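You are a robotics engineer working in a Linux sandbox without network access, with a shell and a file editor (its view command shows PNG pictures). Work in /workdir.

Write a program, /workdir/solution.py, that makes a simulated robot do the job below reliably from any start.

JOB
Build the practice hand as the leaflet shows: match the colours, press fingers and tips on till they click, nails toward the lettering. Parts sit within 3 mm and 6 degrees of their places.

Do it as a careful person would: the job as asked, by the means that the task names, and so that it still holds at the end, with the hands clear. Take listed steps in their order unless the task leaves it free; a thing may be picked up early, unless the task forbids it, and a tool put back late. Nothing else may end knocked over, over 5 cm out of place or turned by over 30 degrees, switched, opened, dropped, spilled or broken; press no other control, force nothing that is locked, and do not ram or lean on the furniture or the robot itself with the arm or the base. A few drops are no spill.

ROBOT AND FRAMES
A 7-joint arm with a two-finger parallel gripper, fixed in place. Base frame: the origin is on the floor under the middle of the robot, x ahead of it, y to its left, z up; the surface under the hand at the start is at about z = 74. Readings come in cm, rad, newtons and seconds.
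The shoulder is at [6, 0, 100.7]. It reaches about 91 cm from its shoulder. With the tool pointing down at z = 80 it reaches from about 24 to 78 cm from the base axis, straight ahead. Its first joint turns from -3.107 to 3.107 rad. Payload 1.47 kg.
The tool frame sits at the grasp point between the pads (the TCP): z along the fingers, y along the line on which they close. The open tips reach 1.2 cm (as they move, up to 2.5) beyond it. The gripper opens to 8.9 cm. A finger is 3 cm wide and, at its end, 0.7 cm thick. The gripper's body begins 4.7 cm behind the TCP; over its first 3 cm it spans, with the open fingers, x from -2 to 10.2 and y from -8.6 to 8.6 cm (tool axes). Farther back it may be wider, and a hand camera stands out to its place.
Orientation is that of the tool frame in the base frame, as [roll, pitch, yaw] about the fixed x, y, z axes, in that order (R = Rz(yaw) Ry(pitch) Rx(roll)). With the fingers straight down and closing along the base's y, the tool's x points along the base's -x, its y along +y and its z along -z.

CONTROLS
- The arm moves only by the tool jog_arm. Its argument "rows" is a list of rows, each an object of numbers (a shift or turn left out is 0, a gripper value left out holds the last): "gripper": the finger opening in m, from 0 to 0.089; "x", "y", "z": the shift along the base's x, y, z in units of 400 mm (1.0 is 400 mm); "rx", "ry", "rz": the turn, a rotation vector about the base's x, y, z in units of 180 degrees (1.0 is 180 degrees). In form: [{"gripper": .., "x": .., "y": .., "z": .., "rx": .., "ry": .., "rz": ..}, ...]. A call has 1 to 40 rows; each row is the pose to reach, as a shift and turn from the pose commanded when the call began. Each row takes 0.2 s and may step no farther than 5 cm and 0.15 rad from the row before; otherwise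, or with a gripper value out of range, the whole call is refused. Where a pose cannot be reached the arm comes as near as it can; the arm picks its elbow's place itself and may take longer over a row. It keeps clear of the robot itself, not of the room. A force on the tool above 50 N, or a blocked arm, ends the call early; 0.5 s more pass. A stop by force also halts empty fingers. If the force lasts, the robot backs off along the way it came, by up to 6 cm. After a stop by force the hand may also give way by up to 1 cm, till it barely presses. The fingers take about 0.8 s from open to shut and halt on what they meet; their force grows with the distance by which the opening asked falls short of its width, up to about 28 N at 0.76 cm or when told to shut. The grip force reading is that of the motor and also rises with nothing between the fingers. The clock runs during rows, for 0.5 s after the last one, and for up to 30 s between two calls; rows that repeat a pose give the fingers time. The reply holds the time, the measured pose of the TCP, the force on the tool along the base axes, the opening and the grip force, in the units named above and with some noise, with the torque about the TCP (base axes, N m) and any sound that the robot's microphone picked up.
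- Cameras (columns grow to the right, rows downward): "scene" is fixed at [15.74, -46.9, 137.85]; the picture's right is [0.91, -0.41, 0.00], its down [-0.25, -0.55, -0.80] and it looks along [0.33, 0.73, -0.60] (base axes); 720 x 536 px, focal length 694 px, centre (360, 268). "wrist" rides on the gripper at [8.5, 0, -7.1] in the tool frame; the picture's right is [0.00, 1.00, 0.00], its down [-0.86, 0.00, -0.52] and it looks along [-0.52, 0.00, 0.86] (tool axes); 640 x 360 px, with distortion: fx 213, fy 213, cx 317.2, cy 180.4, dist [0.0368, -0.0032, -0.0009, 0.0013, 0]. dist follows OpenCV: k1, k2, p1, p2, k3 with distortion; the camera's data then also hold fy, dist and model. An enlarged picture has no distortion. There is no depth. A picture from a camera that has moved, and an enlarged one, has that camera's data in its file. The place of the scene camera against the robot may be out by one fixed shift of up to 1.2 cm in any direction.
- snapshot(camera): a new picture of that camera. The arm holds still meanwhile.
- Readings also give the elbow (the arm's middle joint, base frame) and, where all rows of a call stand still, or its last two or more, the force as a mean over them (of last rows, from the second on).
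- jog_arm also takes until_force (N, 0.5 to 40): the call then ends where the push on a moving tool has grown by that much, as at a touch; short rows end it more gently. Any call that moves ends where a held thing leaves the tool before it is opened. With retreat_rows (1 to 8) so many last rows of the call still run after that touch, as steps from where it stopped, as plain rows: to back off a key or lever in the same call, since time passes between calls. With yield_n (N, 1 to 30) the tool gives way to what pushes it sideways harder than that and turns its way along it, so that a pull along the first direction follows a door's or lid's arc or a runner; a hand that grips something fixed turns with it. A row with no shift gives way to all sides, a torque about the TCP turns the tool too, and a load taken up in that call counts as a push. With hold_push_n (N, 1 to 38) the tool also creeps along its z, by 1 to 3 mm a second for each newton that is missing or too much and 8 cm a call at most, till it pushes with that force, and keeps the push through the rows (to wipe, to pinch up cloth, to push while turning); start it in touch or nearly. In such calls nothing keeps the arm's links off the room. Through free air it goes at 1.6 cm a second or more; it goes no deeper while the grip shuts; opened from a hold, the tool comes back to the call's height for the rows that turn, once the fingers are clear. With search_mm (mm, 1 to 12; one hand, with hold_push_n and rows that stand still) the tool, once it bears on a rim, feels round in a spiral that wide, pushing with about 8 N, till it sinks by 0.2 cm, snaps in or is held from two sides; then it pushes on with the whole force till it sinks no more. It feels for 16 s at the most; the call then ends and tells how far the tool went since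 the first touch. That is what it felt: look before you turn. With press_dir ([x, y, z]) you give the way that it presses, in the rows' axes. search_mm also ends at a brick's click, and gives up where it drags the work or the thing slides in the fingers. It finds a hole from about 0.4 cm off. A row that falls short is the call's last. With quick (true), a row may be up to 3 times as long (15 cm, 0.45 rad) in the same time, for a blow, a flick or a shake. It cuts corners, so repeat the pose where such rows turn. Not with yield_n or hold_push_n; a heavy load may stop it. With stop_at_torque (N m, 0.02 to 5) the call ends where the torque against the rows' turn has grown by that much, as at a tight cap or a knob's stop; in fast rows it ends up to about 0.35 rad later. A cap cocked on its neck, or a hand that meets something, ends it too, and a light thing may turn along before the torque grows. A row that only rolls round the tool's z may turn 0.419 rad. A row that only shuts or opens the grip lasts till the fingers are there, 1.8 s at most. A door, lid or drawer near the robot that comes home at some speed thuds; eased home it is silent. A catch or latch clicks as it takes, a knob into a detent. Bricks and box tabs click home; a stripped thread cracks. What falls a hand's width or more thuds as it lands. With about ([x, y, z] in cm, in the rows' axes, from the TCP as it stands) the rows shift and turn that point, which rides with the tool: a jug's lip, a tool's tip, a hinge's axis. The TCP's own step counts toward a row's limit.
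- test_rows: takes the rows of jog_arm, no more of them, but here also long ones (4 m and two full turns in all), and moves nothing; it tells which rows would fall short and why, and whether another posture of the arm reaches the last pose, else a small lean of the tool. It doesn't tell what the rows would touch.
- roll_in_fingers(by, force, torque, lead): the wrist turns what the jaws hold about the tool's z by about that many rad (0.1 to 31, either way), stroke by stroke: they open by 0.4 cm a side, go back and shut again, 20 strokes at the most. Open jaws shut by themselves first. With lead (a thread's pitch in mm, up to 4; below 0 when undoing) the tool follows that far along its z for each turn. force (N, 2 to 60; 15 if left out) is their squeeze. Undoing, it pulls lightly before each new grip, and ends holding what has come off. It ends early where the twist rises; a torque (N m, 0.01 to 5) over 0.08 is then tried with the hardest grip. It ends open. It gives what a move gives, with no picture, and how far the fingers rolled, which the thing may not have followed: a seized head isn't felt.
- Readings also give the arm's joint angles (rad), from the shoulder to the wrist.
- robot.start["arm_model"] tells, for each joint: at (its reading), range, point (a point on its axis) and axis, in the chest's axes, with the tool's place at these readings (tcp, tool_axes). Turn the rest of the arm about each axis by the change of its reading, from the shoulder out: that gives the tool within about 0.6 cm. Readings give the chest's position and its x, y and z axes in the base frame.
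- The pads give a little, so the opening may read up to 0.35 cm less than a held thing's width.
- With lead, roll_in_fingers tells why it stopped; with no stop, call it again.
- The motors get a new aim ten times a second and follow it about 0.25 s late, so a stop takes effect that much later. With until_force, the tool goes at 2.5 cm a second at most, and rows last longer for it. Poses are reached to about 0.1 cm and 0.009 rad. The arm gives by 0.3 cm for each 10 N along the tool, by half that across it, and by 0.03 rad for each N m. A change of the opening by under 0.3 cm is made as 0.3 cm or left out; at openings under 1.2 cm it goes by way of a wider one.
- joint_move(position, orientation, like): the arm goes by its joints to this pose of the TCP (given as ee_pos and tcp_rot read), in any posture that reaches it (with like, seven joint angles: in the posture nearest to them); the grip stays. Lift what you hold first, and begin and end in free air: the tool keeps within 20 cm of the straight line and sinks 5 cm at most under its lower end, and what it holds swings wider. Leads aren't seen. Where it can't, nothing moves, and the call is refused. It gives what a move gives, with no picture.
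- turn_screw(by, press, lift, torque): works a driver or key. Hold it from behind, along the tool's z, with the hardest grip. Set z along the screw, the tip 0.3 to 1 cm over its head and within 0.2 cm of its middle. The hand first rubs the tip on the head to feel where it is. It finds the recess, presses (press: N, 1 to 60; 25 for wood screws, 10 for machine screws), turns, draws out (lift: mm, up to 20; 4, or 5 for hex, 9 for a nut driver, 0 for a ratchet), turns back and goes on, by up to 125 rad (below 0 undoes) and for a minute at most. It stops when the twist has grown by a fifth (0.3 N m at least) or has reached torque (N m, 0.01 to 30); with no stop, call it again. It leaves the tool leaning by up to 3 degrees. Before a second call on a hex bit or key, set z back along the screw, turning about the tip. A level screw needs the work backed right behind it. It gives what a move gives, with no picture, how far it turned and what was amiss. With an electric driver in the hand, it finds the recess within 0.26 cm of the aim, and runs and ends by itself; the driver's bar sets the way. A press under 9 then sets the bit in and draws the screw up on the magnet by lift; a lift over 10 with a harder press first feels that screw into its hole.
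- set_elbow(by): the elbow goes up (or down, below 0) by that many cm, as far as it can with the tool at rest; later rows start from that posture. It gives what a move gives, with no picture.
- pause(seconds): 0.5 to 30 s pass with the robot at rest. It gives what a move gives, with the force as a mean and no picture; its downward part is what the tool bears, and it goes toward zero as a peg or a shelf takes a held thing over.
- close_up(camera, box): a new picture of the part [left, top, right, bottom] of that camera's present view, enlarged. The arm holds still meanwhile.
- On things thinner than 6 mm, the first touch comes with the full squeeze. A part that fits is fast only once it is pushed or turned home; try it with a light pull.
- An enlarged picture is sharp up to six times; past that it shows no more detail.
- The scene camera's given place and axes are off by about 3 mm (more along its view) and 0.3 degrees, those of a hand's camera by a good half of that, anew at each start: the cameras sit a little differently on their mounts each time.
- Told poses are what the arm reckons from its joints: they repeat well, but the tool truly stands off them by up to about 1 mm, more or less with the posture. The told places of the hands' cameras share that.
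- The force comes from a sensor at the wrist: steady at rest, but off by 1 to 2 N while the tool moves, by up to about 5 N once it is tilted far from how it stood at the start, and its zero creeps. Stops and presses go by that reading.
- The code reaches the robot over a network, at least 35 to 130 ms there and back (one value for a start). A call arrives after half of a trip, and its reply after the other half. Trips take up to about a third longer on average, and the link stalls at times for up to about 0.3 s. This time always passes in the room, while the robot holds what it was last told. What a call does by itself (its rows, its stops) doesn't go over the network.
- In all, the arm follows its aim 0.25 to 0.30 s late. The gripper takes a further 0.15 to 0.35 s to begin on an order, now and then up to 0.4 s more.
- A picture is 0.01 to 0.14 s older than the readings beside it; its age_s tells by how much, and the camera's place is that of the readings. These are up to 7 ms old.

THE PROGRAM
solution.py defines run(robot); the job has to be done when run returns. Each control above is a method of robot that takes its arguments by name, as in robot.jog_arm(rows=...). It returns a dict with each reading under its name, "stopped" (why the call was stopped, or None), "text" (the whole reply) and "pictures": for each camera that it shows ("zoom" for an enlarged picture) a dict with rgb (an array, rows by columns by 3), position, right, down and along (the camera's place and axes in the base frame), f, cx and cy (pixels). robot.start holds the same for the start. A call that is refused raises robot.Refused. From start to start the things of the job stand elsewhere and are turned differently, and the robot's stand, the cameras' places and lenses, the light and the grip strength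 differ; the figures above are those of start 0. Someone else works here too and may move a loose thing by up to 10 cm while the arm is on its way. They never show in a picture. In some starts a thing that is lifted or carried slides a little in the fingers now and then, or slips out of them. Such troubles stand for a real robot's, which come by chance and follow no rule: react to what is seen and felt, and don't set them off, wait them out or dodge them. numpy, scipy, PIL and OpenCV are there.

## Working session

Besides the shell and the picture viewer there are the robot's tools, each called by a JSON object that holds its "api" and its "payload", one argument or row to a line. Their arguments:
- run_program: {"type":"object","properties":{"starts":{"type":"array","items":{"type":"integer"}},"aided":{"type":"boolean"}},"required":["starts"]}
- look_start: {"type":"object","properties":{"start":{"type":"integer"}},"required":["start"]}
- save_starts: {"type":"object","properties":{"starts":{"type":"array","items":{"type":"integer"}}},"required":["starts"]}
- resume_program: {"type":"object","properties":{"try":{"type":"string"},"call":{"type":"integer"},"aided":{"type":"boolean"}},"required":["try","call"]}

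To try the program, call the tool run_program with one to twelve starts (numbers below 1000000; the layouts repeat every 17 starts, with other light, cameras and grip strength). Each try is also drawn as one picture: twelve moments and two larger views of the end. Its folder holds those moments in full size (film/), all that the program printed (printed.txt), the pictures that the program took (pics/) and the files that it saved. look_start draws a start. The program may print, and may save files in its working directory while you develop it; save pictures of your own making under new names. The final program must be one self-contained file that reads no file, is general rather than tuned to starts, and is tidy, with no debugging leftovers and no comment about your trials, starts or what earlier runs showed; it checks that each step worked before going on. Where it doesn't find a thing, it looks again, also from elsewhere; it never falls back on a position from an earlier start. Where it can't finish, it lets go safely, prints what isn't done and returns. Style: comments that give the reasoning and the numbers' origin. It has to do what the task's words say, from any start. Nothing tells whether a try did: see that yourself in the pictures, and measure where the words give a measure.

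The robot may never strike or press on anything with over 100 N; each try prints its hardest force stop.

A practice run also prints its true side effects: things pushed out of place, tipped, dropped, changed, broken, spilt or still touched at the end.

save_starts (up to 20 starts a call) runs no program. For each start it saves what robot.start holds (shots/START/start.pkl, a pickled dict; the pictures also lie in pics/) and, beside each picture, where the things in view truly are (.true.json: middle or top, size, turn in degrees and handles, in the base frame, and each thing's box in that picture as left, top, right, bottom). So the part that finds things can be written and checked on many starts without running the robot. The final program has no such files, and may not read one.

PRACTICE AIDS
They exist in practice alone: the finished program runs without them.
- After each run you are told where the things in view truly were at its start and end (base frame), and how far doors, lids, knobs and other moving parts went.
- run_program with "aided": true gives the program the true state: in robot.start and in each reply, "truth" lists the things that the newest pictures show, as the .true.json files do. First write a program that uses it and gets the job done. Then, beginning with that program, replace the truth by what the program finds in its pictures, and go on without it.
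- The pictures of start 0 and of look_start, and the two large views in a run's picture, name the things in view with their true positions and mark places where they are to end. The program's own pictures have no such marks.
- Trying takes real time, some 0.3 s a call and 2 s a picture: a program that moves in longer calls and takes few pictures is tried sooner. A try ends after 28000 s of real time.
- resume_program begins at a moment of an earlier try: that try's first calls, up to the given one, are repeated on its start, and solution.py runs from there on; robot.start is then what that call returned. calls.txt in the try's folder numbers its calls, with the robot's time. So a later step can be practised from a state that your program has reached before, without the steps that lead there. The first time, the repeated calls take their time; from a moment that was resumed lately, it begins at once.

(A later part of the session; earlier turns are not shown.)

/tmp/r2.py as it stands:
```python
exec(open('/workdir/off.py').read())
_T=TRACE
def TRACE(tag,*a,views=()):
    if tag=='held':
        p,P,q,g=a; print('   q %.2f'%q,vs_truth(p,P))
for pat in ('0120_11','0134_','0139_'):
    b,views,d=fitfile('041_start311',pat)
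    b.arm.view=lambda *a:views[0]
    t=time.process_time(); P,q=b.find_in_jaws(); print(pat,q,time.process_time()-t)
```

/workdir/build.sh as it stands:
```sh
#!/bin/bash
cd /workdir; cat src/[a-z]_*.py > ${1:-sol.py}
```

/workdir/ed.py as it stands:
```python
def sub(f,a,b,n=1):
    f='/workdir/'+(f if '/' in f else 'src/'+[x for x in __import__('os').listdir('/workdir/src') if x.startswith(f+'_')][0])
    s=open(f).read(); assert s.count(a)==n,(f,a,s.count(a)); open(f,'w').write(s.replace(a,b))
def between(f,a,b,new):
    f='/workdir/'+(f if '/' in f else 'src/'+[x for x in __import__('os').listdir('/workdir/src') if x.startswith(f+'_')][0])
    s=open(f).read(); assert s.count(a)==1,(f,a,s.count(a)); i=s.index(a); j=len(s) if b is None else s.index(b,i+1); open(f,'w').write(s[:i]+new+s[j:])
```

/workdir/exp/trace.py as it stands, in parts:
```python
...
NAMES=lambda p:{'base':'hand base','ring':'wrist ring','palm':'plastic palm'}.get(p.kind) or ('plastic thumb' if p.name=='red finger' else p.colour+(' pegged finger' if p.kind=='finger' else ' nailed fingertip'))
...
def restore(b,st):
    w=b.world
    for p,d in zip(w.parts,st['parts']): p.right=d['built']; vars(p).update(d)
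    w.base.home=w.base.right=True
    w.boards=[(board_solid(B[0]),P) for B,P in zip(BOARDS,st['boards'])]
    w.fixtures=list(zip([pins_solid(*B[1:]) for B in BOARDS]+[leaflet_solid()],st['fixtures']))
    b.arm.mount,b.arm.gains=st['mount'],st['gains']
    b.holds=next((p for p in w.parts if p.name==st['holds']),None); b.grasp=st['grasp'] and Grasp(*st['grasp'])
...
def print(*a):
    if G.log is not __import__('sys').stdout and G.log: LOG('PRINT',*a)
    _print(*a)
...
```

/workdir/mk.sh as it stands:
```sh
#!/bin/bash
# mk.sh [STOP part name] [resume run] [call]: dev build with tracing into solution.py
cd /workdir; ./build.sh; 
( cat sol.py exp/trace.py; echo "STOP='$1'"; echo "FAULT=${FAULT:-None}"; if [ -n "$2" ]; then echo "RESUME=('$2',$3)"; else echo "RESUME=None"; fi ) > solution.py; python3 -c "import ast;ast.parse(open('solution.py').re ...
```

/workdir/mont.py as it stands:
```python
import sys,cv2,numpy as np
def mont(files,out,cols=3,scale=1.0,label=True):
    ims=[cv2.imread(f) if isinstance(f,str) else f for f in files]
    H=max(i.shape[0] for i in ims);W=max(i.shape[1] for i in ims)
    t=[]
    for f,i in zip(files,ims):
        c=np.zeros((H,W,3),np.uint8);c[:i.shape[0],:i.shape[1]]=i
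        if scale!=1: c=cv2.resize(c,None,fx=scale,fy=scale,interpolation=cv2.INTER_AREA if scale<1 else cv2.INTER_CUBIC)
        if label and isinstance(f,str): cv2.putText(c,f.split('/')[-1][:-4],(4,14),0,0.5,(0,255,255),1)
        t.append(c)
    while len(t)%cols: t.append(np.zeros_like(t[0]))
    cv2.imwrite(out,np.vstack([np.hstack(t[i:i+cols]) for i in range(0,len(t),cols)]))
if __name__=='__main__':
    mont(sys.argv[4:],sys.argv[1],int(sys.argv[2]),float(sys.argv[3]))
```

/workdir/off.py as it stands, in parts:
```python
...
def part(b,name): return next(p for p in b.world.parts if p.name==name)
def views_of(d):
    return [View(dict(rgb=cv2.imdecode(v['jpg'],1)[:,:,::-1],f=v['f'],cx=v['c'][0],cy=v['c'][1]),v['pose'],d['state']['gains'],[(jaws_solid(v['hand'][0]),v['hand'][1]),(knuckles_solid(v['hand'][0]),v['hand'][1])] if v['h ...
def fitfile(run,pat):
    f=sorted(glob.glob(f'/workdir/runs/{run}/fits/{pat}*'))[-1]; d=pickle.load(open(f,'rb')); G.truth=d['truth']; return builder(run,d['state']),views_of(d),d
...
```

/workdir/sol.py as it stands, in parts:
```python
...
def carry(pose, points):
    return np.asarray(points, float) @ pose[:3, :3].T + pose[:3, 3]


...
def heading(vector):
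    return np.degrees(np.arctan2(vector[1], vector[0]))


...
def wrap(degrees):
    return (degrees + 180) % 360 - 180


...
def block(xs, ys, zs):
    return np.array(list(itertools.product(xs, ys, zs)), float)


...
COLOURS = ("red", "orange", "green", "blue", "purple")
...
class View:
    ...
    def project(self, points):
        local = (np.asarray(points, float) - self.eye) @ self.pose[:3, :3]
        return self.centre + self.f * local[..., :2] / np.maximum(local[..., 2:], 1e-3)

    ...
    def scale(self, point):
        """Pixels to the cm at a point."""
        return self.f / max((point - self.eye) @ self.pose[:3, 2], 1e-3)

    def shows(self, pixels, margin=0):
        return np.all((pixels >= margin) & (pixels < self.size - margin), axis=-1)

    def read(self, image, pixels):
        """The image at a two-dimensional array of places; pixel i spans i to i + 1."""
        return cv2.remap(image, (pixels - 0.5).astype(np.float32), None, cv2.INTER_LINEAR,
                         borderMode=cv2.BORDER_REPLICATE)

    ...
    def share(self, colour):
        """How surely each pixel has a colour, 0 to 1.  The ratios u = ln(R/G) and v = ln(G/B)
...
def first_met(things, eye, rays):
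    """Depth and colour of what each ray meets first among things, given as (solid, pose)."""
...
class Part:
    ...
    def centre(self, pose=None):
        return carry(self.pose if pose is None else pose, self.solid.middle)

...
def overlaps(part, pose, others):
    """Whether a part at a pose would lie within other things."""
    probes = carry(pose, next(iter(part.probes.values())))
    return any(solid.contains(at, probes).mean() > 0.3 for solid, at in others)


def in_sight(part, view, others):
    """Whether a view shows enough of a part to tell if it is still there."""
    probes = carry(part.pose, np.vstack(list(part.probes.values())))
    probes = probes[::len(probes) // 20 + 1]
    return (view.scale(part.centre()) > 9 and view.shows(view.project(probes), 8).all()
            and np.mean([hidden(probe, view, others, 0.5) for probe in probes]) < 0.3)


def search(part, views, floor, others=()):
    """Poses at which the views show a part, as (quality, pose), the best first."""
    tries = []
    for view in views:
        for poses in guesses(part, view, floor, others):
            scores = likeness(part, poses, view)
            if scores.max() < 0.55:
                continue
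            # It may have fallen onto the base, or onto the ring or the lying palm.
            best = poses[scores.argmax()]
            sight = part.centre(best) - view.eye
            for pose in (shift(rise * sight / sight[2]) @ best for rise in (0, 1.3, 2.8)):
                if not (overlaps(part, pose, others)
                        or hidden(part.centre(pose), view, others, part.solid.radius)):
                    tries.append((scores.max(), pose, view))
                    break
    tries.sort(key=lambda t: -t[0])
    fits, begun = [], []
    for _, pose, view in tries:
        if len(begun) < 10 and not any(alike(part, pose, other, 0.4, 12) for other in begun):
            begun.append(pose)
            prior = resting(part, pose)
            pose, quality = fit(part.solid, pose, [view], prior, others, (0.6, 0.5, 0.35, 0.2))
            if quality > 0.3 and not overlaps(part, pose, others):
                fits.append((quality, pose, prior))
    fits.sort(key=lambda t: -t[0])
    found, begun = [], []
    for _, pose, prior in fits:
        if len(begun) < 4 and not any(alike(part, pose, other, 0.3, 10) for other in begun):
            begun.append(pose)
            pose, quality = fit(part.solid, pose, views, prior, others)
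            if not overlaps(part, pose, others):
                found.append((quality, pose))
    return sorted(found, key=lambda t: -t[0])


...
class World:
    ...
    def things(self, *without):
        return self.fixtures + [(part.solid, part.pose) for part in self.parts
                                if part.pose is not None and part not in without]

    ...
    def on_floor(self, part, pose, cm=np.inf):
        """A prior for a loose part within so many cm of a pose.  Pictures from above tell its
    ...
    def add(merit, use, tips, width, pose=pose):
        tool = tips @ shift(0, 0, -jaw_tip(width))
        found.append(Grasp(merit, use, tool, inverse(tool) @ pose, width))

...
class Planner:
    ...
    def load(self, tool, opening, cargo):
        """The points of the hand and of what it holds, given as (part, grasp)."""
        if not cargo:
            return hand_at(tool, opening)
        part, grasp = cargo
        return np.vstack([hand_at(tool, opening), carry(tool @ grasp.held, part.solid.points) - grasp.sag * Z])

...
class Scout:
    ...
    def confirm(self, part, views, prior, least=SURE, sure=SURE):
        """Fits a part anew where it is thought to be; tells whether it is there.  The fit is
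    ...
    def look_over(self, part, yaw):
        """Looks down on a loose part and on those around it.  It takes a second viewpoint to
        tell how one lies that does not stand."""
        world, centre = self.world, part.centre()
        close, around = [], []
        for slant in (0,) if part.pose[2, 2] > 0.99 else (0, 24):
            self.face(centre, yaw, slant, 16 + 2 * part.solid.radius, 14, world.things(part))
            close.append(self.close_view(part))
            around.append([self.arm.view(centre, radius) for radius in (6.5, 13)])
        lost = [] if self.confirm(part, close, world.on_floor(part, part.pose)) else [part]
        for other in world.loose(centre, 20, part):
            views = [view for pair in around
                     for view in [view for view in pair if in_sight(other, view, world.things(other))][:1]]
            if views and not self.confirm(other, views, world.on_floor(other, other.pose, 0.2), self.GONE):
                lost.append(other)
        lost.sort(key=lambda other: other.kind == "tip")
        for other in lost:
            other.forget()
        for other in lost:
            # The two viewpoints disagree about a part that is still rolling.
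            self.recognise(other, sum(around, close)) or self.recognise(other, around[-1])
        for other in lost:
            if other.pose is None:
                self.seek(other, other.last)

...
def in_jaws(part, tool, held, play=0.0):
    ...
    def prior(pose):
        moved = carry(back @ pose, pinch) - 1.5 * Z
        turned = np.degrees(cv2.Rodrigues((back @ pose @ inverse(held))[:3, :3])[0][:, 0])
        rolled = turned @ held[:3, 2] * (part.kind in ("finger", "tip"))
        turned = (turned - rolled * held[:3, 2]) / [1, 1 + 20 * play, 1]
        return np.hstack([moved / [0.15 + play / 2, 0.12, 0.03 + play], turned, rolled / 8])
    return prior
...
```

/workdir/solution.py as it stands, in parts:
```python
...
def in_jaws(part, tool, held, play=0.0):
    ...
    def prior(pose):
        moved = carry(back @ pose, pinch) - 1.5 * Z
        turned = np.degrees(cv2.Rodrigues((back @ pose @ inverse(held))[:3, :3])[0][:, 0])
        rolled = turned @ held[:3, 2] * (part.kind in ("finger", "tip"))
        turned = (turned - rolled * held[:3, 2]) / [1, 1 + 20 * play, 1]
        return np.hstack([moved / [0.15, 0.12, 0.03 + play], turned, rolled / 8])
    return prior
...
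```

```bash
cd /workdir && cat > /tmp/e6.py <<'EOF'
from ed import *
sub('j','moved / [0.15 + play / 2, 0.12, 0.03 + play]','moved / [0.15, 0.12, 0.03 + play]')
EOF
./x /tmp/e6.py && ./build.sh && ./x /tmp/r2.py | grep -v '^   q 0.[0-6]'; grep -v '  \. \|cfm' runs/041_start303/log.txt | awk '/red tip/||/PRINT/||/==== build/' | cut -c1-170 | head -70
```

```text
   q 0.89 T(-120) d[0.28 -0.14 -0.21] tilt 8/9 yaw 133/133
0120_11 0.8927840531379093 0.284079498
   q 0.99 T(-134) d[0.17 -0.03 -0.13] tilt 6/6 yaw 150/149
0134_ 0.9928295532324423 0.28419772900000007
   q 0.83 T(-139) d[0.24 -0.05 -0.21] tilt 2/2 yaw 165/165
   q 0.95 T(-139) d[0.22 -0.04 -0.20] tilt 2/2 yaw 165/165
0139_ 0.95231224043045 0.569730326
0 t0 ==== build ring 1 cpu 0
44 t40 recognise red tip [0.71, 0.66, 0.6, 0.57] T(0) d[0.03 -0.03 -0.06] tilt 91/93 yaw -59/-63 at [3.5 -31.9 1.1]
44 t40 recognise red tip []  at 
52 t49 recognise red tip [0.52] T(0) d[0.50 -0.31 -0.87] tilt 88/93 yaw -31/-63 at [3.7 -32.4 0.3]
55 t54 recognise red tip [0.49] T(0) d[0.01 -0.06 0.83] tilt 0/93 yaw -20/-63 at [3.5 -31.9 2.0]
63 t60 recognise red tip [0.46, 0.41] T(0) d[-0.69 0.27 1.19] tilt 91/93 yaw 124/-63 at [3.1 -31.2 2.3]
66 t65 recognise red tip [0.45] T(0) d[-0.01 -0.02 0.84] tilt 0/93 yaw -24/-63 at [3.5 -31.9 2.0]
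74 t70 recognise red tip [0.63, 0.55] T(0) d[0.81 -0.11 -0.62] tilt 88/93 yaw 164/-63 at [4.1 -32.4 0.5]
77 t74 recognise red tip []  at 
85 t81 recognise red tip []  at 
92 t86 recognise red tip []  at 
99 t90 recognise red tip [0.69, 0.66, 0.51] T(0) d[-0.62 0.56 1.25] tilt 98/93 yaw -73/-63 at [3.4 -31.0 2.4]
102 t94 recognise red tip []  at 
111 t104 recognise red tip []  at 
119 t110 recognise red tip [0.69, 0.45, 0.28] T(0) d[0.34 0.08 2.23] tilt 0/93 yaw 21/-63 at [3.8 -32.0 3.4]
122 t116 recognise red tip []  at 
125 t125 PRINT Looking from elsewhere: the arm falls short
136 t136 recognise red tip [0.32, 0.29, 0.26] T(0) d[2.63 -2.45 1.64] tilt 89/93 yaw 74/-63 at [4.0 -35.4 2.8]
136 t136 PRINT Trying again: the red tip is not to be seen
175 t171 recognise red tip [0.71, 0.61, 0.56, 0.23] T(0) d[-0.01 -0.03 0.04] tilt 91/93 yaw -59/-63 at [3.5 -31.9 1.2]
175 t171 recognise red tip [0.71, 0.61, 0.56, 0.23] T(0) d[-0.01 -0.03 0.04] tilt 91/93 yaw -59/-63 at [3.5 -31.9 1.2]
178 t178 recognise red tip [0.92, 0.88] T(0) d[-0.02 0.00 -0.02] tilt 97/93 yaw -80/-63 at [3.5 -31.8 1.2]
210 t215 ==== build palm 1 cpu 30
241 t248 ==== build red finger 1 cpu 31
307 t329 ==== build red tip 1 cpu 35
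319 t339 confirm red tip q 0.90 v2 moved [-0.06 0.09 -0.09] 2.7 T(0) d[-0.03 -0.03 0.02] tilt 93/93 yaw -66/-63
319 t339 grasp red tip shift merit -4.03 lean 7 camz -0.13 w 2.12 open 3.32 q [0.7 0.5 -0.0 1.9 0.0 0.8 0.1]
323 t344 confirm red tip q 0.00 v1 moved [0.00 0.00 0.06] 1.1 T(0) d[3.07 4.47 -0.02] tilt 92/93 yaw -61/-56
326 t346 recognise red tip []  at 
326 t346 PRINT Trying again: the red tip has moved
326 t346   == step red tip 2 cpu 36
336 t351 confirm red tip q 0.00 v2 moved [0.00 -0.00 0.06] 1.1 T(0) d[3.07 4.47 -0.02] tilt 92/93 yaw -61/-56
336 t351 recognise red tip [0.72, 0.68, 0.68, 0.27] T(0) d[-0.00 0.01 -0.03] tilt 94/93 yaw -59/-56 at [-2.1 -33.4 1.1]
336 t351 grasp red tip shift merit -3.23 lean 3 camz 0.05 w 2.12 open 2.92 q [0.7 0.3 0.0 2.3 0.0 0.5 -0.0]
340 t357 confirm red tip q 0.90 v1 moved [-0.02 0.02 0.03] 1.1 T(0) d[-0.02 0.03 0.00] tilt 93/93 yaw -57/-56
340 t357 grasp red tip shift merit -3.23 lean 3 camz 0.05 w 2.12 open 2.92 q [0.7 0.3 0.0 2.3 0.0 0.5 -0.0]
346 t364 held red tip q 0.94 slid [0.04 -0.03 0.01] turned [-7.0 0.1 0.1] T(0) d[0.07 0.05 0.09] tilt 93/93 yaw -62/-60
346 t364   == step red tip 3 cpu 38
349 t368 held red tip q 0.90 slid [0.00 -0.00 -0.01] turned [2.0 -0.5 0.1] T(0) d[0.02 -0.02 0.12] tilt 90/90 yaw -78/-80
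353 t374   == step red tip 4 cpu 40
364 t384 confirm red tip q 0.95 v2 moved [-0.11 -0.02 -0.08] 2.7 T(0) d[-0.01 -0.02 0.02] tilt 92/93 yaw -91/-90
364 t384 grasp red tip stand merit -0.78 lean 47 camz -0.73 w 2.12 open 3.32 q [0.9 0.3 -0.1 2.5 -2.2 0.5 -0.4]
368 t390 confirm red tip q 0.80 v1 moved [-0.02 -0.01 0.04] 2.7 T(0) d[-0.03 -0.03 0.07] tilt 92/93 yaw -88/-90
368 t390 grasp red tip stand merit -0.79 lean 47 camz -0.73 w 2.12 open 3.32 q [0.9 0.3 -0.1 2.5 -2.2 0.5 -0.4]
374 t397 held red tip q 0.95 slid [0.05 0.04 -0.01] turned [0.7 -0.3 -1.0] T(0) d[-0.07 0.03 -0.05] tilt 92/94 yaw -89/-96
374 t397   == step red tip 5 cpu 41
379 t406 held red tip q 0.92 slid [0.01 0.00 -0.00] turned [-0.3 -0.2 0.1] T(0) d[0.03 0.02 0.03] tilt 0/2 yaw 150/151
383 t412   == step red tip 6 cpu 41
393 t422 confirm red tip q 0.84 v1 moved [-0.37 0.13 0.00] 18.0 T(0) d[0.01 -0.03 0.03] tilt 0/0 yaw 132/147
393 t422 grasp red tip fit merit -0.50 lean 0 camz -0.00 w 2.12 open 3.32 q [0.5 0.3 0.2 2.3 -0.1 0.5 -1.6]
398 t427 confirm red tip q 0.88 v1 moved [-0.01 -0.02 0.00] 16.3 T(0) d[0.01 -0.05 0.03] tilt 0/0 yaw 149/147
398 t427 grasp red tip fit merit -0.50 lean 0 camz 0.00 w 2.12 open 3.32 q [0.5 0.3 0.2 2.3 -0.1 0.5 -1.8]
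404 t435 held red tip q 0.94 slid [-0.00 0.00 0.00] turned [-0.7 0.3 -0.7] T(0) d[0.00 -0.07 0.02] tilt 1/0 yaw 149/147
404 t435   == step red tip 7 cpu 42
408 t441 held red tip q 0.95 slid [0.01 0.00 0.00] turned [-0.5 0.2 0.8] T(0) d[-0.02 -0.01 0.03] tilt 0/1 yaw 39/38
419 t456   == step red tip 8 cpu 42
422 t458 confirm red tip q 0.92 v1 moved [-0.11 0.04 -0.00] 0.6 T(0) d[-0.10 -0.06 -0.01] tilt 0/1 yaw 39/38
422 t458 seated red tip [-0.06 0.09 -0.00] [-0.4 0.1 -0.5] T(0) d[-0.10 -0.06 -0.01] tilt 0/1 yaw 39/38
422 t458 ==== build orange finger 1 cpu 43
492 t542 ==== build green finger 1 cpu 47
589 t658 ==== build blue finger 1 cpu 56
658 t746 ==== build purple finger 1 cpu 62
724 t824 ==== build orange tip 1 cpu 65
819 t938 ==== build green tip 1 cpu 73
887 t1016 ==== build blue tip 1 cpu 75
957 t1104 ==== build purple tip 1 cpu 78
1027 t1192 ==== build None 1 cpu 81
1043 t1205 confirm red tip q 0.74 v2 moved [0.01 0.05 0.03] 2.6 T(0) d[0.00 0.08 -0.01] tilt 0/0 yaw 36/38
1043 t1205 seated red tip [-0.02 0.12 0.03] [-0.3 0.0 -3.1] T(0) d[0.00 0.08 -0.01] tilt 0/0 yaw 36/38
1043 t1205   == step red tip 9 cpu 82
```

```bash
cd /workdir && grep -E '^(4[0-5]|7[5-7]|10[0-2]|17[5-8]) ' runs/041_start303/log.txt | cut -c1-150; ls runs/041_start303/pics/*.png | xargs -n1 basename | tr '\n' ' ' | cut -c1-1100
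```

```text
41 t28 recognise base [0.82, 0.8] T(0) d[0.01 0.02 -0.19] tilt 0/0 yaw -141/39 at 
41 t28 lettering -0.19790465
41 t28 recognise ring [0.98, 0.98, 0.42] T(0) d[0.02 0.02 -0.04] tilt 2/0 yaw 130/130 at [-5.5 13.8 1.6]
41 t28 recognise palm [0.96] T(0) d[0.01 0.04 -0.06] tilt 0/0 yaw 26/26 at [-6.2 24.0 5.9]
41 t28 recognise red finger [0.62, 0.58, 0.33, 0.24] T(0) d[-0.03 0.30 0.18] tilt 107/94 yaw -155/-67 at [4.9 -36.1 1.4]
41 t28 recognise orange finger [0.92, 0.17] T(0) d[0.03 0.00 -0.03] tilt 91/91 yaw 172/-10 at [5.8 -23.3 1.9]
41 t28 recognise green finger [0.95] T(0) d[-0.01 0.03 -0.12] tilt 108/107 yaw 77/-177 at [6.5 -10.1 1.6]
41 t28 recognise blue finger [0.86, 0.23] T(0) d[-0.19 0.11 0.30] tilt 93/91 yaw -36/59 at [13.2 -34.7 1.5]
41 t28 recognise purple finger [0.89, 0.43] T(0) d[0.01 0.01 -0.08] tilt 92/92 yaw -28/-20 at [4.9 -18.0 1.7]
41 t28 recognise red finger [0.62, 0.58, 0.33, 0.24] T(0) d[-0.03 0.30 0.18] tilt 107/94 yaw -155/-67 at [4.9 -36.1 1.4]
42 t39   . jog 9  [42.84 27.13 89.34] F [-0.2 -0.3 0.5] o 8.90 0.00   
42 t39 cfm travelled 9 [0.6 -0.1 -0.0 2.4 -0.0 0.5 0.0] [-0.0 0.0 0.0 -0.0 -0.0 0.0 0.0]
43 t40   . pau  {'seconds': 0.5} [42.84 27.13 89.34] F [-0.3 -0.1 0.1] o 8.90 0.10   
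44 t40 recognise red finger [0.98] T(0) d[-0.04 0.05 -0.06] tilt 94/94 yaw -156/-67 at [4.8 -36.3 1.2]
44 t40 recognise red tip [0.71, 0.66, 0.6, 0.57] T(0) d[0.03 -0.03 -0.06] tilt 91/93 yaw -59/-63 at [3.5 -31.9 1.1]
44 t40 recognise orange tip [0.78, 0.78, 0.76, 0.7] T(0) d[-1.96 -12.14 -0.67] tilt 90/92 yaw -52/-35 at [3.5 -31.9 1.2]
44 t40 recognise green tip [0.82, 0.81, 0.65, 0.61] T(0) d[-0.00 0.04 -0.06] tilt 92/92 yaw 164/170 at [-4.4 -20.3 1.7]
44 t40 recognise blue tip [0.89, 0.85, 0.8, 0.28] T(0) d[0.02 0.04 -0.05] tilt 93/92 yaw 38/51 at [13.3 -11.6 1.8]
44 t40 recognise purple tip [0.8, 0.79, 0.79, 0.79] T(0) d[0.11 0.09 -0.05] tilt 94/92 yaw -115/-102 at [-0.6 -21.0 1.7]
44 t40 recognise red tip []  at 
45 t46   . jog 8  [42.77 27.09 104.34] F [-0.5 -0.5 0.3] o 8.90 0.10   
75 t74   . jog 9  [41.88 32.64 89.59] F [-0.3 -0.4 0.4] o 8.90 0.00   
75 t74 cfm travelled 9 [0.8 0.1 -0.0 2.1 -0.0 0.9 0.6] [-0.2 -0.0 0.2 0.0 -0.0 0.0 0.0]
76 t74   . pau  {'seconds': 0.5} [41.87 32.66 89.64] F [-0.1 -0.4 0.3] o 8.90 0.10   
77 t74 recognise red tip []  at 
100 t93   . jog 9  [39.46 29.02 89.30] F [-0.4 -0.2 0.4] o 8.90 0.00   
100 t93 cfm travelled 9 [0.7 -0.1 -0.0 2.5 -0.0 0.5 0.0] [-0.1 -0.0 0.1 0.0 0.0 -0.0 -0.0]
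101 t94   . pau  {'seconds': 0.5} [39.44 29.06 89.35] F [-0.4 0.0 0.5] o 8.90 0.00   
102 t94 recognise red tip []  at 
175 t171 recognise red finger [0.97] T(0) d[-0.02 0.06 -0.06] tilt 94/94 yaw -156/-67 at [4.8 -36.3 1.3]
175 t171 recognise red tip [0.71, 0.61, 0.56, 0.23] T(0) d[-0.01 -0.03 0.04] tilt 91/93 yaw -59/-63 at [3.5 -31.9 1.2]
175 t171 recognise orange tip [0.8, 0.78, 0.7, 0.67] T(0) d[0.09 0.05 0.03] tilt 95/92 yaw -74/-35 at [12.7 -23.7 1.9]
175 t171 recognise green tip [0.82, 0.8, 0.66, 0.55] T(0) d[-0.00 0.04 0.03] tilt 93/92 yaw 161/170 at [-4.4 -20.2 1.9]
175 t171 recognise blue tip [0.88, 0.87, 0.83, 0.73] T(0) d[0.01 0.04 -0.06] tilt 92/92 yaw 46/51 at [13.3 -11.6 1.8]
175 t171 recognise purple tip [0.81, 0.8, 0.8, 0.7] T(0) d[0.10 0.09 0.07] tilt 95/92 yaw -119/-102 at [-0.6 -21.0 1.8]
175 t171 recognise red tip [0.71, 0.61, 0.56, 0.23] T(0) d[-0.01 -0.03 0.04] tilt 91/93 yaw -59/-63 at [3.5 -31.9 1.2]
176 t177   . jog 2  [39.52 29.01 89.17] F [-0.2 -0.1 0.3] o 8.90 0.10   
176 t177 cfm travelled 2 [0.7 -0.1 -0.0 2.5 -0.0 0.5 0.0] [0.2 -0.0 -0.2 -0.0 -0.1 0.0 0.0]
177 t178   . pau  {'seconds': 0.5} [39.51 29.01 89.17] F [-0.1 -0.2 0.3] o 8.90 0.00   
178 t178 recognise red tip [0.92, 0.88] T(0) d[-0.02 0.00 -0.02] tilt 97/93 yaw -80/-63 at [3.5 -31.8 1.2]
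178 t178 survey
178 t178   == step ring 3 cpu 27
000_scene.png 000_wrist.png 002_zoom.png 007_zoom.png 010_zoom.png 014_zoom.png 017_zoom.png 018_zoom.png 019_zoom.png 020_zoom.png 022_zoom.png 025_zoom.png 026_zoom.png 027_zoom.png 028_zoom.png 029_zoom.png 034_zoom.png 035_zoom.png 036_zoom.png 037_zoom.png 038_zoom.png 042_zoom.png 043_zoom.png 044_zoom.png 045_zoom.png 046_zoom.png 050_zoom.png 055_zoom.png 056_zoom.png 057_zoom.png 058_zoom.png 059_zoom.png 063_zoom.png 068_zoom.png 069_zoom.png 070_zoom.png 071_zoom.png 072_zoom.png 076_zoom.png 080_zoom.png 081_zoom.png 082_zoom.png 083_zoom.png 084_zoom.png 088_zoom.png 093_zoom.png 094_zoom.png 095_zoom.png 096_zoom.png 097_zoom.png 1002_zoom.png 1003_zoom.png 1014_zoom.png 1015_zoom.png 101_zoom.png 1020_zoom.png 1021_zoom.png 1022_zoom.png 1026_zoom.png 1027_zoom.png 1028_zoom.png 102_zoom.png 1032_zoom.png 1038_zoom.png 103_zoom.png 1042_zoom.png 104_zoom.png 1051_zoom.png 1052_zoom.png 1056_zoom.png 1057_zoom.png 1058_zoom.png 105_zoom.png 1062_zoom.png 1069_zoom.png 1073_zoom.png 1074_zoom.png 1086_zoom.png 1087_zoom.png 108_zoom.png 1092_zoom.png 1093_zoom.png 1094_z
```

```bash
cd /workdir && cat > bench_c.py <<'EOF'
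# colour confusion bench
exec(open('/workdir/off.py').read())
from multiprocessing import Pool
cv2.setNumThreads(1)
def TRACE(*a,**k): pass
def votes(part,pose,views,others):
    tot=np.zeros(5); own=0
    for view in views:
        px=view.project(carry(pose,part.solid.points))
        if not view.shows(px,0).any() or view.scale(part.centre(pose))>1000: continue
        lo,hi=px.min(0),px.max(0)
        grid=block(*[np.linspace(a,b,30) for a,b in zip(lo,hi)],(0,))[:,:2]
        rays=view.rays(grid)
        d,met=first_met([(part.solid,pose)],view.eye,rays)
        on=np.isfinite(d)&(d<first_met([*others,*view.hand],view.eye,rays)[0])&view.shows(grid)
        if on.any():
            tot+=[view.read(view.share(c),grid[on][None]).sum() for c in COLOURS]; own+=(met[on]==part.colour).sum()
    return tot,own
def one(run):
    b,views,d=fitfile(run,'*survey'); w=b.world; tiles=views[:17]; out=[]
    if any(p.built for p in w.parts[1:]): return out
    small=w.parts[3:]
    for p in small:
        others=w.things(*[o for o in small if o.kind=='tip' or p.kind=='finger'])
        for q,P in search(p,tiles,74.4,others):
            at=min(small,key=lambda o:np.linalg.norm((p.centre(P)-d['truth'][NAMES(o)]['centre'])[:2]))
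            dist=np.linalg.norm((p.centre(P)-d['truth'][NAMES(at)]['centre'])[:2])
            if q>0.5: out.append((run,p.name,at.name if dist<2 else 'nothing',q,*votes(p,P,tiles,others)))
    return out
if __name__=='__main__':
    runs=sorted({r.split('/')[-3] for r in glob.glob('/workdir/runs/0[234]*/fits/*survey*')})
    with Pool(2) as P: res=P.map(one,runs,1)
    pickle.dump([r for o in res for r in o],open('/tmp/conf.pkl','wb'))
EOF
time python3 bench_c.py; cat > /tmp/s2.py <<'EOF'
import pickle,numpy as np
np.set_printoptions(precision=0,suppress=True)
C=("red", "orange", "green", "blue", "purple")
R=pickle.load(open('/tmp/conf.pkl','rb')); print(len(R))
seen=set()
for run,name,at,q,v,own in R:
    if (run,name,at) in seen: continue
    seen.add((run,name,at)); i=C.index(name.split()[0]); ratio=v[i]/(np.delete(v,i).max()+1)
    if (at!=name and q>0.58) or (at==name and ratio<2.0): print('OK ' if at==name else 'BAD',run,name,'@',at,'%.2f'%q,v,own,'%.2f'%ratio)
EOF
python3 /tmp/s2.py | sort | head -120
```

```text
1340
BAD 021_start13 orange tip @ red tip 0.75 [176.  91.   0.   0.   0.] 416 0.51
BAD 021_start6 orange tip @ red tip 0.84 [311. 109.   0.   0.   0.] 459 0.35
BAD 023_start103 purple finger @ purple tip 0.59 [  2.   0.   0.   0. 318.] 399 115.99
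BAD 023_start104 orange tip @ red tip 0.61 [187. 125.   0.   0.   0.] 430 0.67
BAD 023_start105 purple tip @ blue tip 0.69 [  0.   0.   0. 164.  52.] 356 0.32
BAD 023_start107 orange tip @ red tip 0.78 [391. 122.   0.   0.   0.] 550 0.31
BAD 023_start108 orange tip @ red tip 0.75 [357. 105.   0.   0.   0.] 507 0.29
BAD 023_start109 orange tip @ red tip 0.74 [237. 102.   0.   0.   0.] 353 0.43
BAD 023_start109 purple tip @ blue tip 0.70 [  0.   0.   0. 153. 215.] 754 1.40
BAD 024_start113 red finger @ red tip 0.62 [122.  38.   0.   0.   0.] 165 3.14
BAD 024_start114 orange tip @ red tip 0.59 [226.  70.   0.   0.   0.] 438 0.31
BAD 024_start115 orange tip @ red tip 0.68 [197.  81.   0.   0.   0.] 441 0.41
BAD 024_start115 red finger @ red tip 0.60 [186.  90.   0.   0.   0.] 281 2.05
BAD 024_start116 orange tip @ red tip 0.78 [249. 127.   0.   0.   0.] 476 0.51
BAD 024_start116 red finger @ red tip 0.59 [204. 125.   0.   0.   0.] 301 1.63
BAD 024_start118 orange tip @ red tip 0.65 [199. 122.   0.   0.   0.] 432 0.61
BAD 027_start13 orange tip @ red tip 0.74 [162.  74.   0.   0.   0.] 384 0.46
BAD 027_start6 orange tip @ red tip 0.70 [324. 117.   0.   0.   0.] 495 0.36
BAD 028_start1 purple finger @ purple tip 0.60 [  4.   0.   0.   0. 336.] 415 66.94
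BAD 028_start13 orange tip @ red tip 0.75 [182.  97.   0.   0.   0.] 426 0.53
BAD 028_start5 orange tip @ red tip 0.77 [385. 137.   0.   0.   0.] 528 0.35
BAD 032_start181 orange tip @ red tip 0.76 [140.  40.   0.   0.   0.] 244 0.29
BAD 032_start182 orange tip @ red tip 0.58 [202. 102.   0.   0.   0.] 432 0.50
BAD 032_start184 orange tip @ red tip 0.83 [226. 165.   0.   0.   0.] 503 0.73
BAD 033_start198 orange tip @ red tip 0.85 [162.  42.   0.   0.   0.] 240 0.25
BAD 034_start209 orange tip @ red tip 0.74 [336. 134.   0.   0.   0.] 533 0.40
BAD 034_start210 orange tip @ red tip 0.79 [338.  96.   0.   0.   0.] 448 0.28
BAD 034_start211 orange tip @ red tip 0.78 [244.  98.   0.   0.   0.] 346 0.40
BAD 034_start211 purple tip @ blue tip 0.74 [  0.   0.   0. 175. 255.] 765 1.45
BAD 035_start228 orange tip @ red tip 0.75 [259.  76.   0.   0.   0.] 352 0.29
BAD 035_start228 purple tip @ blue tip 0.69 [  0.   0.   0. 181. 199.] 808 1.09
BAD 041_start300 orange tip @ red tip 0.76 [105.  74.   0.   0.   0.] 245 0.69
BAD 041_start302 orange tip @ red tip 0.81 [223. 143.   0.   0.   0.] 479 0.64
BAD 041_start302 red finger @ red tip 0.60 [174. 152.   0.   0.   0.] 286 1.14
BAD 041_start303 orange tip @ red tip 0.68 [159.  82.   0.   0.   0.] 489 0.51
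BAD 041_start309 purple tip @ blue tip 0.67 [  0.   0.   0. 168.  42.] 322 0.25
BAD 041_start310 purple tip @ blue tip 0.74 [  0.   0.   0. 214.  42.] 328 0.20
BAD 041_start311 orange tip @ red tip 0.72 [375. 125.   0.   0.   0.] 529 0.33
OK  021_start13 red tip @ red tip 0.59 [148.  84.   0.   0.   0.] 377 1.74
OK  023_start104 red tip @ red tip 0.77 [184. 110.   0.   0.   0.] 412 1.65
OK  023_start109 blue tip @ blue tip 0.80 [  0.   0.   0. 263. 192.] 703 1.36
OK  024_start116 red tip @ red tip 0.79 [229. 129.   0.   0.   0.] 434 1.76
OK  027_start13 red tip @ red tip 0.56 [149.  82.   0.   0.   0.] 389 1.81
OK  028_start13 red tip @ red tip 0.58 [158.  93.   0.   0.   0.] 429 1.67
OK  032_start184 red tip @ red tip 0.75 [203. 173.   0.   0.   0.] 462 1.17
OK  033_start197 red tip @ red tip 0.66 [84. 49.  0.  0.  0.] 195 1.66
OK  034_start206 red tip @ red tip 0.72 [196. 124.   0.   0.   0.] 436 1.58
OK  034_start211 blue tip @ blue tip 0.78 [  0.   0.   0. 298. 227.] 727 1.31
OK  035_start228 blue tip @ blue tip 0.84 [  0.   0.   0. 314. 188.] 693 1.66
OK  041_start300 red tip @ red tip 0.71 [103.  64.   0.   0.   0.] 257 1.57
OK  041_start302 red tip @ red tip 0.78 [209. 150.   0.   0.   0.] 446 1.39
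OK  041_start303 red tip @ red tip 0.72 [188. 116.   0.   0.   0.] 447 1.61
OK  041_start308 red tip @ red tip 0.81 [211. 131.   0.   0.   0.] 420 1.60
real	2m26.743s
user	4m47.158s
sys	0m2.480s
```

```bash
cd /workdir && cat > bench_h.py <<'EOF'
# hue of the core pixels, true parts, far (survey) and near (confirm) views
exec(open('/workdir/off.py').read())
from multiprocessing import Pool
cv2.setNumThreads(1)
def TRACE(*a,**k): pass
def samples(part,pose,views,others):
    out=[]
    piece=np.vstack([c for col,c in zip(part.solid.colours,part.solid.corners) if col==part.colour])
    for view in views:
        px=view.project(carry(pose,part.solid.points))
        if not view.shows(px,0).any() or view.scale(part.centre(pose))>1000: continue
        grid=block(*[np.linspace(a,b,30) for a,b in zip(px.min(0),px.max(0))],(0,))[:,:2]
        rays=view.rays(grid)
        d,met=first_met([(part.solid,pose)],view.eye,rays)
        on=np.isfinite(d)&(d<first_met([*others,*view.hand],view.eye,rays)[0])&view.shows(grid)
        if on.any(): out.append(np.column_stack([view.read(view.rgb,grid[on][None])[0],met[on]==part.colour]))
    return np.vstack(out) if out else np.zeros((0,4))
def one(run):
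    b,views,d=fitfile(run,'*survey'); w=b.world; out=[]
    if any(p.built for p in w.parts[1:]): return out
    for p in w.parts[3:]:
        if p.pose is not None and np.linalg.norm((p.centre()-d['truth'][NAMES(p)]['centre'])[:2])<0.8:
            out.append((run,p.name,'far',samples(p,p.pose,views[:17],w.things(p))))
    fs=[f for f in sorted(glob.glob(f'/workdir/runs/{run}/fits/*_c_*')) if 'tip' in f or 'finger' in f]
    for f in fs[::2]:
        d=pickle.load(open(f,'rb')); restore(b,d['state']); p=part(b,d['name']); t=d['truth'].get(NAMES(p))
        if t and np.linalg.norm(p.centre(d['pose'])-t['centre'])<0.4:
            out.append((run+' '+f.split('/')[-1][:8],p.name,'near',samples(p,d['pose'],views_of(d),w.things(p))))
    return out
if __name__=='__main__':
    runs=sorted({r.split('/')[-3] for r in glob.glob('/workdir/runs/0[234]*/fits/*survey*')})
    with Pool(2) as P: res=P.map(one,runs,1)
    pickle.dump([r for o in res for r in o],open('/tmp/hue.pkl','wb'))
EOF
time python3 bench_h.py; cat > /tmp/s3.py <<'EOF'
import pickle,numpy as np,cv2
R=pickle.load(open('/tmp/hue.pkl','rb')); print(len(R))
PAL=dict(red=(0,0,255),orange=(0,150,255),green=(0,200,0),blue=(255,100,0),purple=(255,0,200))
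ims=[]
for kind in ('far','near'):
    im=np.full((700,640,3),255,np.uint8)
    def P(u,v): return int(220+u*170),int(400-v*170)
    for k in np.arange(-2,3,0.5):
        cv2.line(im,P(k,-3),P(k,3),(220,220,220) if k else (120,120,120)); cv2.line(im,P(-3,k),P(3,k),(220,220,220) if k else (120,120,120))
    for run,name,k,S in R:
        if k!=kind or len(S)<100: continue
        L=np.log(S[:,:3]+6); uv=np.column_stack([L[:,0]-L[:,1],L[:,1]-L[:,2]])
        off=np.linalg.norm(uv-np.median(uv,axis=0),axis=1)
        off=np.linalg.norm(uv-[0.35,0.25],axis=1)
        top=np.argsort(-off)[:max(5,len(S)//50)]
        u,v=np.median(uv[top],axis=0)
        cv2.circle(im,P(u,v),3 if 'tip' in name else 2,PAL[name.split()[0]],-1 if 'tip' in name else 1)
    ims.append(im)
cv2.imwrite('/workdir/view/a.png',np.hstack(ims))
EOF
python3 /tmp/s3.py
```

```text
2339
real	0m29.048s
user	0m53.406s
sys	0m3.388s
```

View /workdir/view/a.png

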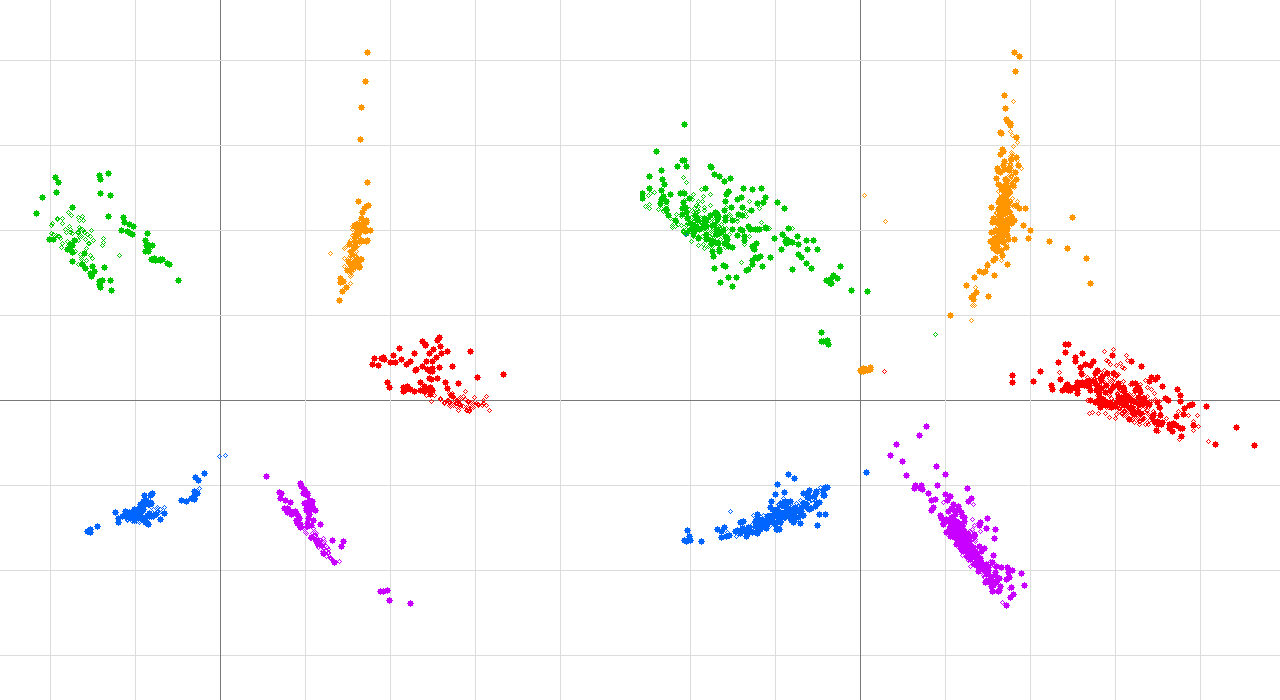

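```bash
cd /workdir && cat > /tmp/s4.py <<'EOF'
import pickle,numpy as np,collections
R=pickle.load(open('/tmp/hue.pkl','rb'))
H=collections.defaultdict(list)
for run,name,k,S in R:
    S=S[S[:,3]>0]
    if len(S)<20: continue
    L=np.log(S[:,:3]+6); uv=np.column_stack([L[:,0]-L[:,1],L[:,1]-L[:,2]])-[0.2,0.1]
    off=np.linalg.norm(uv,axis=1)
    c=uv[off>=np.percentile(off,80)].mean(0)
    H[name.split()[0],k].append((np.degrees(np.arctan2(c[1],c[0])),np.linalg.norm(c),run,name))
for k in sorted(H):
    a=np.array([h[:2] for h in H[k]]); s=a[a[:,1]>0.45]
    print(k,len(a),len(s),np.percentile(s[:,0],[0,1,10,50,90,99,100]).round(0),np.percentile(a[:,1],[0,1,10,50]).round(2))
EOF
python3 /tmp/s4.py
```

```text
('blue', 'far') 124 124 [-136. -136. -133. -131. -125. -116. -116.] [0.58 0.64 0.88 1.  ]
('blue', 'near') 297 297 [-142. -141. -134. -131. -124. -118. -117.] [0.62 0.7  0.82 1.  ]
('green', 'far') 124 124 [124. 125. 127. 140. 145. 147. 148.] [0.68 0.82 0.97 1.34]
('green', 'near') 328 328 [106. 118. 126. 138. 144. 147. 150.] [0.49 0.52 0.98 1.36]
('orange', 'far') 124 124 [43. 45. 48. 54. 57. 67. 69.] [0.67 0.73 0.87 1.02]
('orange', 'near') 357 346 [39. 45. 52. 57. 61. 67. 68.] [0.23 0.38 0.93 1.15]
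('purple', 'far') 124 123 [-78. -77. -73. -68. -65. -53. -52.] [0.31 0.6  0.7  0.95]
('purple', 'near') 371 367 [-83. -78. -68. -66. -62. -57. -55.] [0.35 0.44 0.79 1.  ]
('red', 'far') 124 124 [-7. -7. -6. -2. 11. 13. 14.] [0.69 0.72 0.85 1.11]
('red', 'near') 358 358 [-9. -9. -7. -3.  5. 11. 14.] [0.54 0.87 1.06 1.29]
```

```bash
cd /workdir && cat > /tmp/e7.py <<'EOF'
from ed import *
sub('d','''def in_sight(part, view, others):''','''# The paints' hues in the pictures, good to 15 degrees (green to 30): the direction of (u, v)
# from a point between grey and skin.  Skin, wood and board lie within 0.45 of that point.
HUES, PALE = dict(red=2, orange=54, green=135, blue=-129, purple=-67), (0.2, 0.1)


def miscoloured(part, pose, views, others):
    """Whether a nail or a peg plainly has the colour of another.  At its rim red passes for
    orange, and blue for purple: only the most strongly coloured fifth of it counts."""
    tints = []
    for view in views if part.colour else ():
        corners = view.project(carry(pose, part.probes[part.colour]))
        pixels = block(*np.linspace(corners.min(0), corners.max(0), 15).T, (0,))[:, :2]
        met = first_met([(part.solid, pose), *others, *view.hand], view.eye, view.rays(pixels))[1]
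        ratios = -np.diff(np.log(view.read(view.rgb, pixels[None])[0] + 6))
        tints.extend(ratios[(met == part.colour) & view.shows(pixels)] - PALE)
    if len(tints) < 20:
        return False
    tint = np.mean(sorted(tints, key=np.linalg.norm)[-len(tints) // 5:], axis=0)
    nearest = min(HUES, key=lambda colour: abs(wrap(HUES[colour] - heading(tint))))
    return np.linalg.norm(tint) > 0.45 and nearest != part.colour


def in_sight(part, view, others):''')
sub('d','''            if quality > 0.3 and not overlaps(part, pose, others):
                fits.append''','''            if quality > 0.3 and plausible(pose):
                fits.append''')
sub('d','''            if not overlaps(part, pose, others):
                found.append''','''            if plausible(pose):
                found.append''')
sub('d','''    """Poses at which the views show a part, as (quality, pose), the best first."""
    tries = []
''','''    """Poses at which the views show a part, as (quality, pose), the best first."""
    def plausible(pose):
        return not (overlaps(part, pose, others) or miscoloured(part, pose, views, others))

    tries = []
''')
sub('i','''        lost = [] if self.confirm(part, close, world.on_floor(part, part.pose)) else [part]
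''','''        there = (self.confirm(part, close, world.on_floor(part, part.pose))
                 and not miscoloured(part, part.pose, close, world.things(part)))
        lost = [] if there else [part]
''')
EOF
./x /tmp/e7.py && ./build.sh && cp /tmp/conf.pkl /tmp/conf0.pkl && time python3 bench_c.py && python3 /tmp/s2.py | sort | grep BAD; python3 - <<'EOF'
import pickle
def best(f):
    d={}
    for run,name,at,q,v,own in pickle.load(open(f,'rb')):
        if at==name: d[run,name]=max(d.get((run,name),0),q)
    return d
a,b=best('/tmp/conf0.pkl'),best('/tmp/conf.pkl'); print(len(a),len(b))
for k in sorted(set(a)|set(b)):
    if abs(a.get(k,0)-b.get(k,0))>0.04: print(k,a.get(k,0),b.get(k,0))
EOF
```

```text
BAD 023_start103 purple finger @ purple tip 0.59 [  2.   0.   0.   0. 318.] 399 115.99
BAD 024_start113 red finger @ red tip 0.62 [122.  38.   0.   0.   0.] 165 3.14
BAD 024_start115 red finger @ red tip 0.60 [186.  90.   0.   0.   0.] 281 2.05
BAD 024_start116 red finger @ red tip 0.59 [204. 125.   0.   0.   0.] 301 1.63
BAD 028_start1 purple finger @ purple tip 0.60 [  4.   0.   0.   0. 336.] 415 66.94
BAD 041_start302 red finger @ red tip 0.60 [174. 152.   0.   0.   0.] 286 1.14
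617 617
real	3m10.873s
user	6m7.025s
sys	0m5.351s
```

```bash
cd /workdir && cat > bench_m.py <<'EOF'
# false vetoes of the colour test in close views
exec(open('/workdir/off.py').read())
from multiprocessing import Pool
cv2.setNumThreads(1)
def one(run):
    b,views,d=fitfile(run,'*survey'); w=b.world; out=[]
    for f in sorted(glob.glob(f'/workdir/runs/{run}/fits/*_c_*')):
        if not('tip' in f or 'finger' in f): continue
        d=pickle.load(open(f,'rb')); restore(b,d['state']); p=part(b,d['name']); t=d['truth'].get(NAMES(p))
        if t and not p.built and np.linalg.norm(p.centre(d['pose'])-t['centre'])<0.4:
            vs=views_of(d); sw=None
            twin=dict(red='orange',orange='red',blue='purple',purple='blue').get(p.colour)
            if twin and p.kind=='tip': sw=miscoloured(part(b,twin+' tip'),d['pose'],vs,w.things(p))
            out.append((f,miscoloured(p,d['pose'],vs,w.things(p)),sw))
    return out
if __name__=='__main__':
    runs=sorted({r.split('/')[-3] for r in glob.glob('/workdir/runs/0[234]*/fits/*survey*')})
    with Pool(2) as P: res=[r for o in P.map(one,runs,1) for r in o]
    print(len(res),'false vetoes',[r[0][14:] for r in res if r[1]]); s=[r[2] for r in res if r[2] is not None]; print('twins vetoed',sum(s),len(s))
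EOF
time python3 bench_m.py
```

```text
2561 false vetoes []
twins vetoed 1067 1090
real	0m27.970s
user	0m50.326s
sys	0m3.476s
```

```bash
cd /workdir && ls runs/041_start311/state | sort -n | head -12 | tr '\n' ' '; ./mk.sh "red finger" 041_start311 120
```

```text
0.pkl 45.pkl 64.pkl 73.pkl 76.pkl 91.pkl 99.pkl 120.pkl 125.pkl 130.pkl 135.pkl 140.pkl 
```

{"api": "resume_program", "payload": {
  "try": "041_start311",
  "call": 120,
  "aided": true
}}

```text
start 311: the program ran to its end; ended at 186 s after 46 calls; force stops 0; side effects: none; picture: runs/042_start311/film.png
truly, at the start (base frame, cm): hand base middle [30.1, 60.8, 76.7], turned 49.0 degrees; wrist ring middle [10.4, 65.4, 75.5], turned 15.0 degrees; plastic palm middle [8.5, 77.6, 79.8], turned -135.0 degrees; plastic thumb middle [48.2, 51.0, 75.8], turned -131.0 degrees; red nailed fingertip middle [53.2, 33.5, 74.9], turned 73.0 degrees; orange pegged finger middle [45.1, 39.4, 75.7], turned -97.0 degrees; orange nailed fingertip middle [42.6, 30.8, 75.6], turned -110.0 degrees; green pegged finger middle [45.7, 57.6, 75.5], turned 70.0 degrees; green nailed fingertip middle [58.6, 36.4, 74.8], turned -130.0 degrees; blue pegged finger middle [47.4, 26.5, 74.9], turned -121.0 degrees; blue nailed fingertip middle [40.1, 52.2, 74.9], turned -123.0 degrees; purple pegged finger middle [48.2, 45.6, 75.6], turned -89.0 degrees; purple nailed fingertip middle [52.3, 28.0, 74.7], turned 91.0 degrees; parts board middle [46.0, 43.1, 74.8], turned -45.0 degrees
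truly, at the end (base frame, cm): hand base middle [30.1, 60.8, 76.7], turned 49.0 degrees; wrist ring middle [30.1, 60.8, 76.5], turned 49.0 degrees; plastic palm middle [29.2, 59.7, 82.2], turned 49.0 degrees; plastic thumb middle [48.2, 51.0, 75.8], turned -131.0 degrees; red nailed fingertip middle [53.2, 33.5, 74.9], turned 73.0 degrees; orange pegged finger middle [45.1, 39.4, 75.7], turned -97.0 degrees; orange nailed fingertip middle [42.6, 30.8, 75.6], turned -110.0 degrees; green pegged finger middle [45.7, 57.6, 75.5], turned 70.0 degrees; green nailed fingertip middle [58.6, 36.4, 74.8], turned -130.0 degrees; blue pegged finger middle [47.4, 26.5, 74.9], turned -121.0 degrees; blue nailed fingertip middle [40.1, 52.2, 74.9], turned -123.0 degrees; purple pegged finger middle [48.2, 45.6, 75.6], turned -89.0 degrees; purple nailed fingertip middle [52.3, 28.0, 74.7], turned 91.0 degrees; parts board middle [15.5, 72.4, 75.2], turned -44.0 degrees; practice hand leaflet middle [51.9, 77.2, 87.3], turned -52.0 degrees; parts board middle [46.0, 43.1, 74.8], turned -45.0 degrees
Trying again: the palm has slid in the jaws
```

```bash
cd /workdir && ./mk.sh "" && cat sm.sh lg.sh && rm -rf runs/02[0-6]*/pics runs/03[0-8]*/pics
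```

```text
#!/bin/bash
# sm.sh run: short summary of a run
grep -E "====|FAULT|PRINT|REFUSED|END|Error|jaws|heard': 'thud|slid \[[^]]*\]$" runs/$1/log.txt | cut -c1-${2:-130} | sed -E 's/ cpu [0-9]+$//' | awk '/====/{printf "\n%s %s %s %s:",$1,$2,$5,($6 ~ /^[0-9]/ ? "" : $6);next} /slid/{printf " %s%s%s",$4,","$5,","$6;next} {printf "\n      %s",$0}'; echo
#!/bin/bash
# lg.sh run [from call] [to call] [all]: the log of a run
f=runs/$1/log.txt; awk -v a=${2:-0} -v b=${3:-99999} '($1+0>=a && $1+0<=b) || $1 !~ /^[0-9]+$/' $f | sed -E "s/\{'stops so far[^}]*\}//" | if [ -n "$4" ]; then cat; else grep -v -E '^[0-9]+ t[0-9]+   \. (jog [0-9]+|joi )  \[.*[0-9]  $| cfm |^ '; fi | cut -c1-190
```

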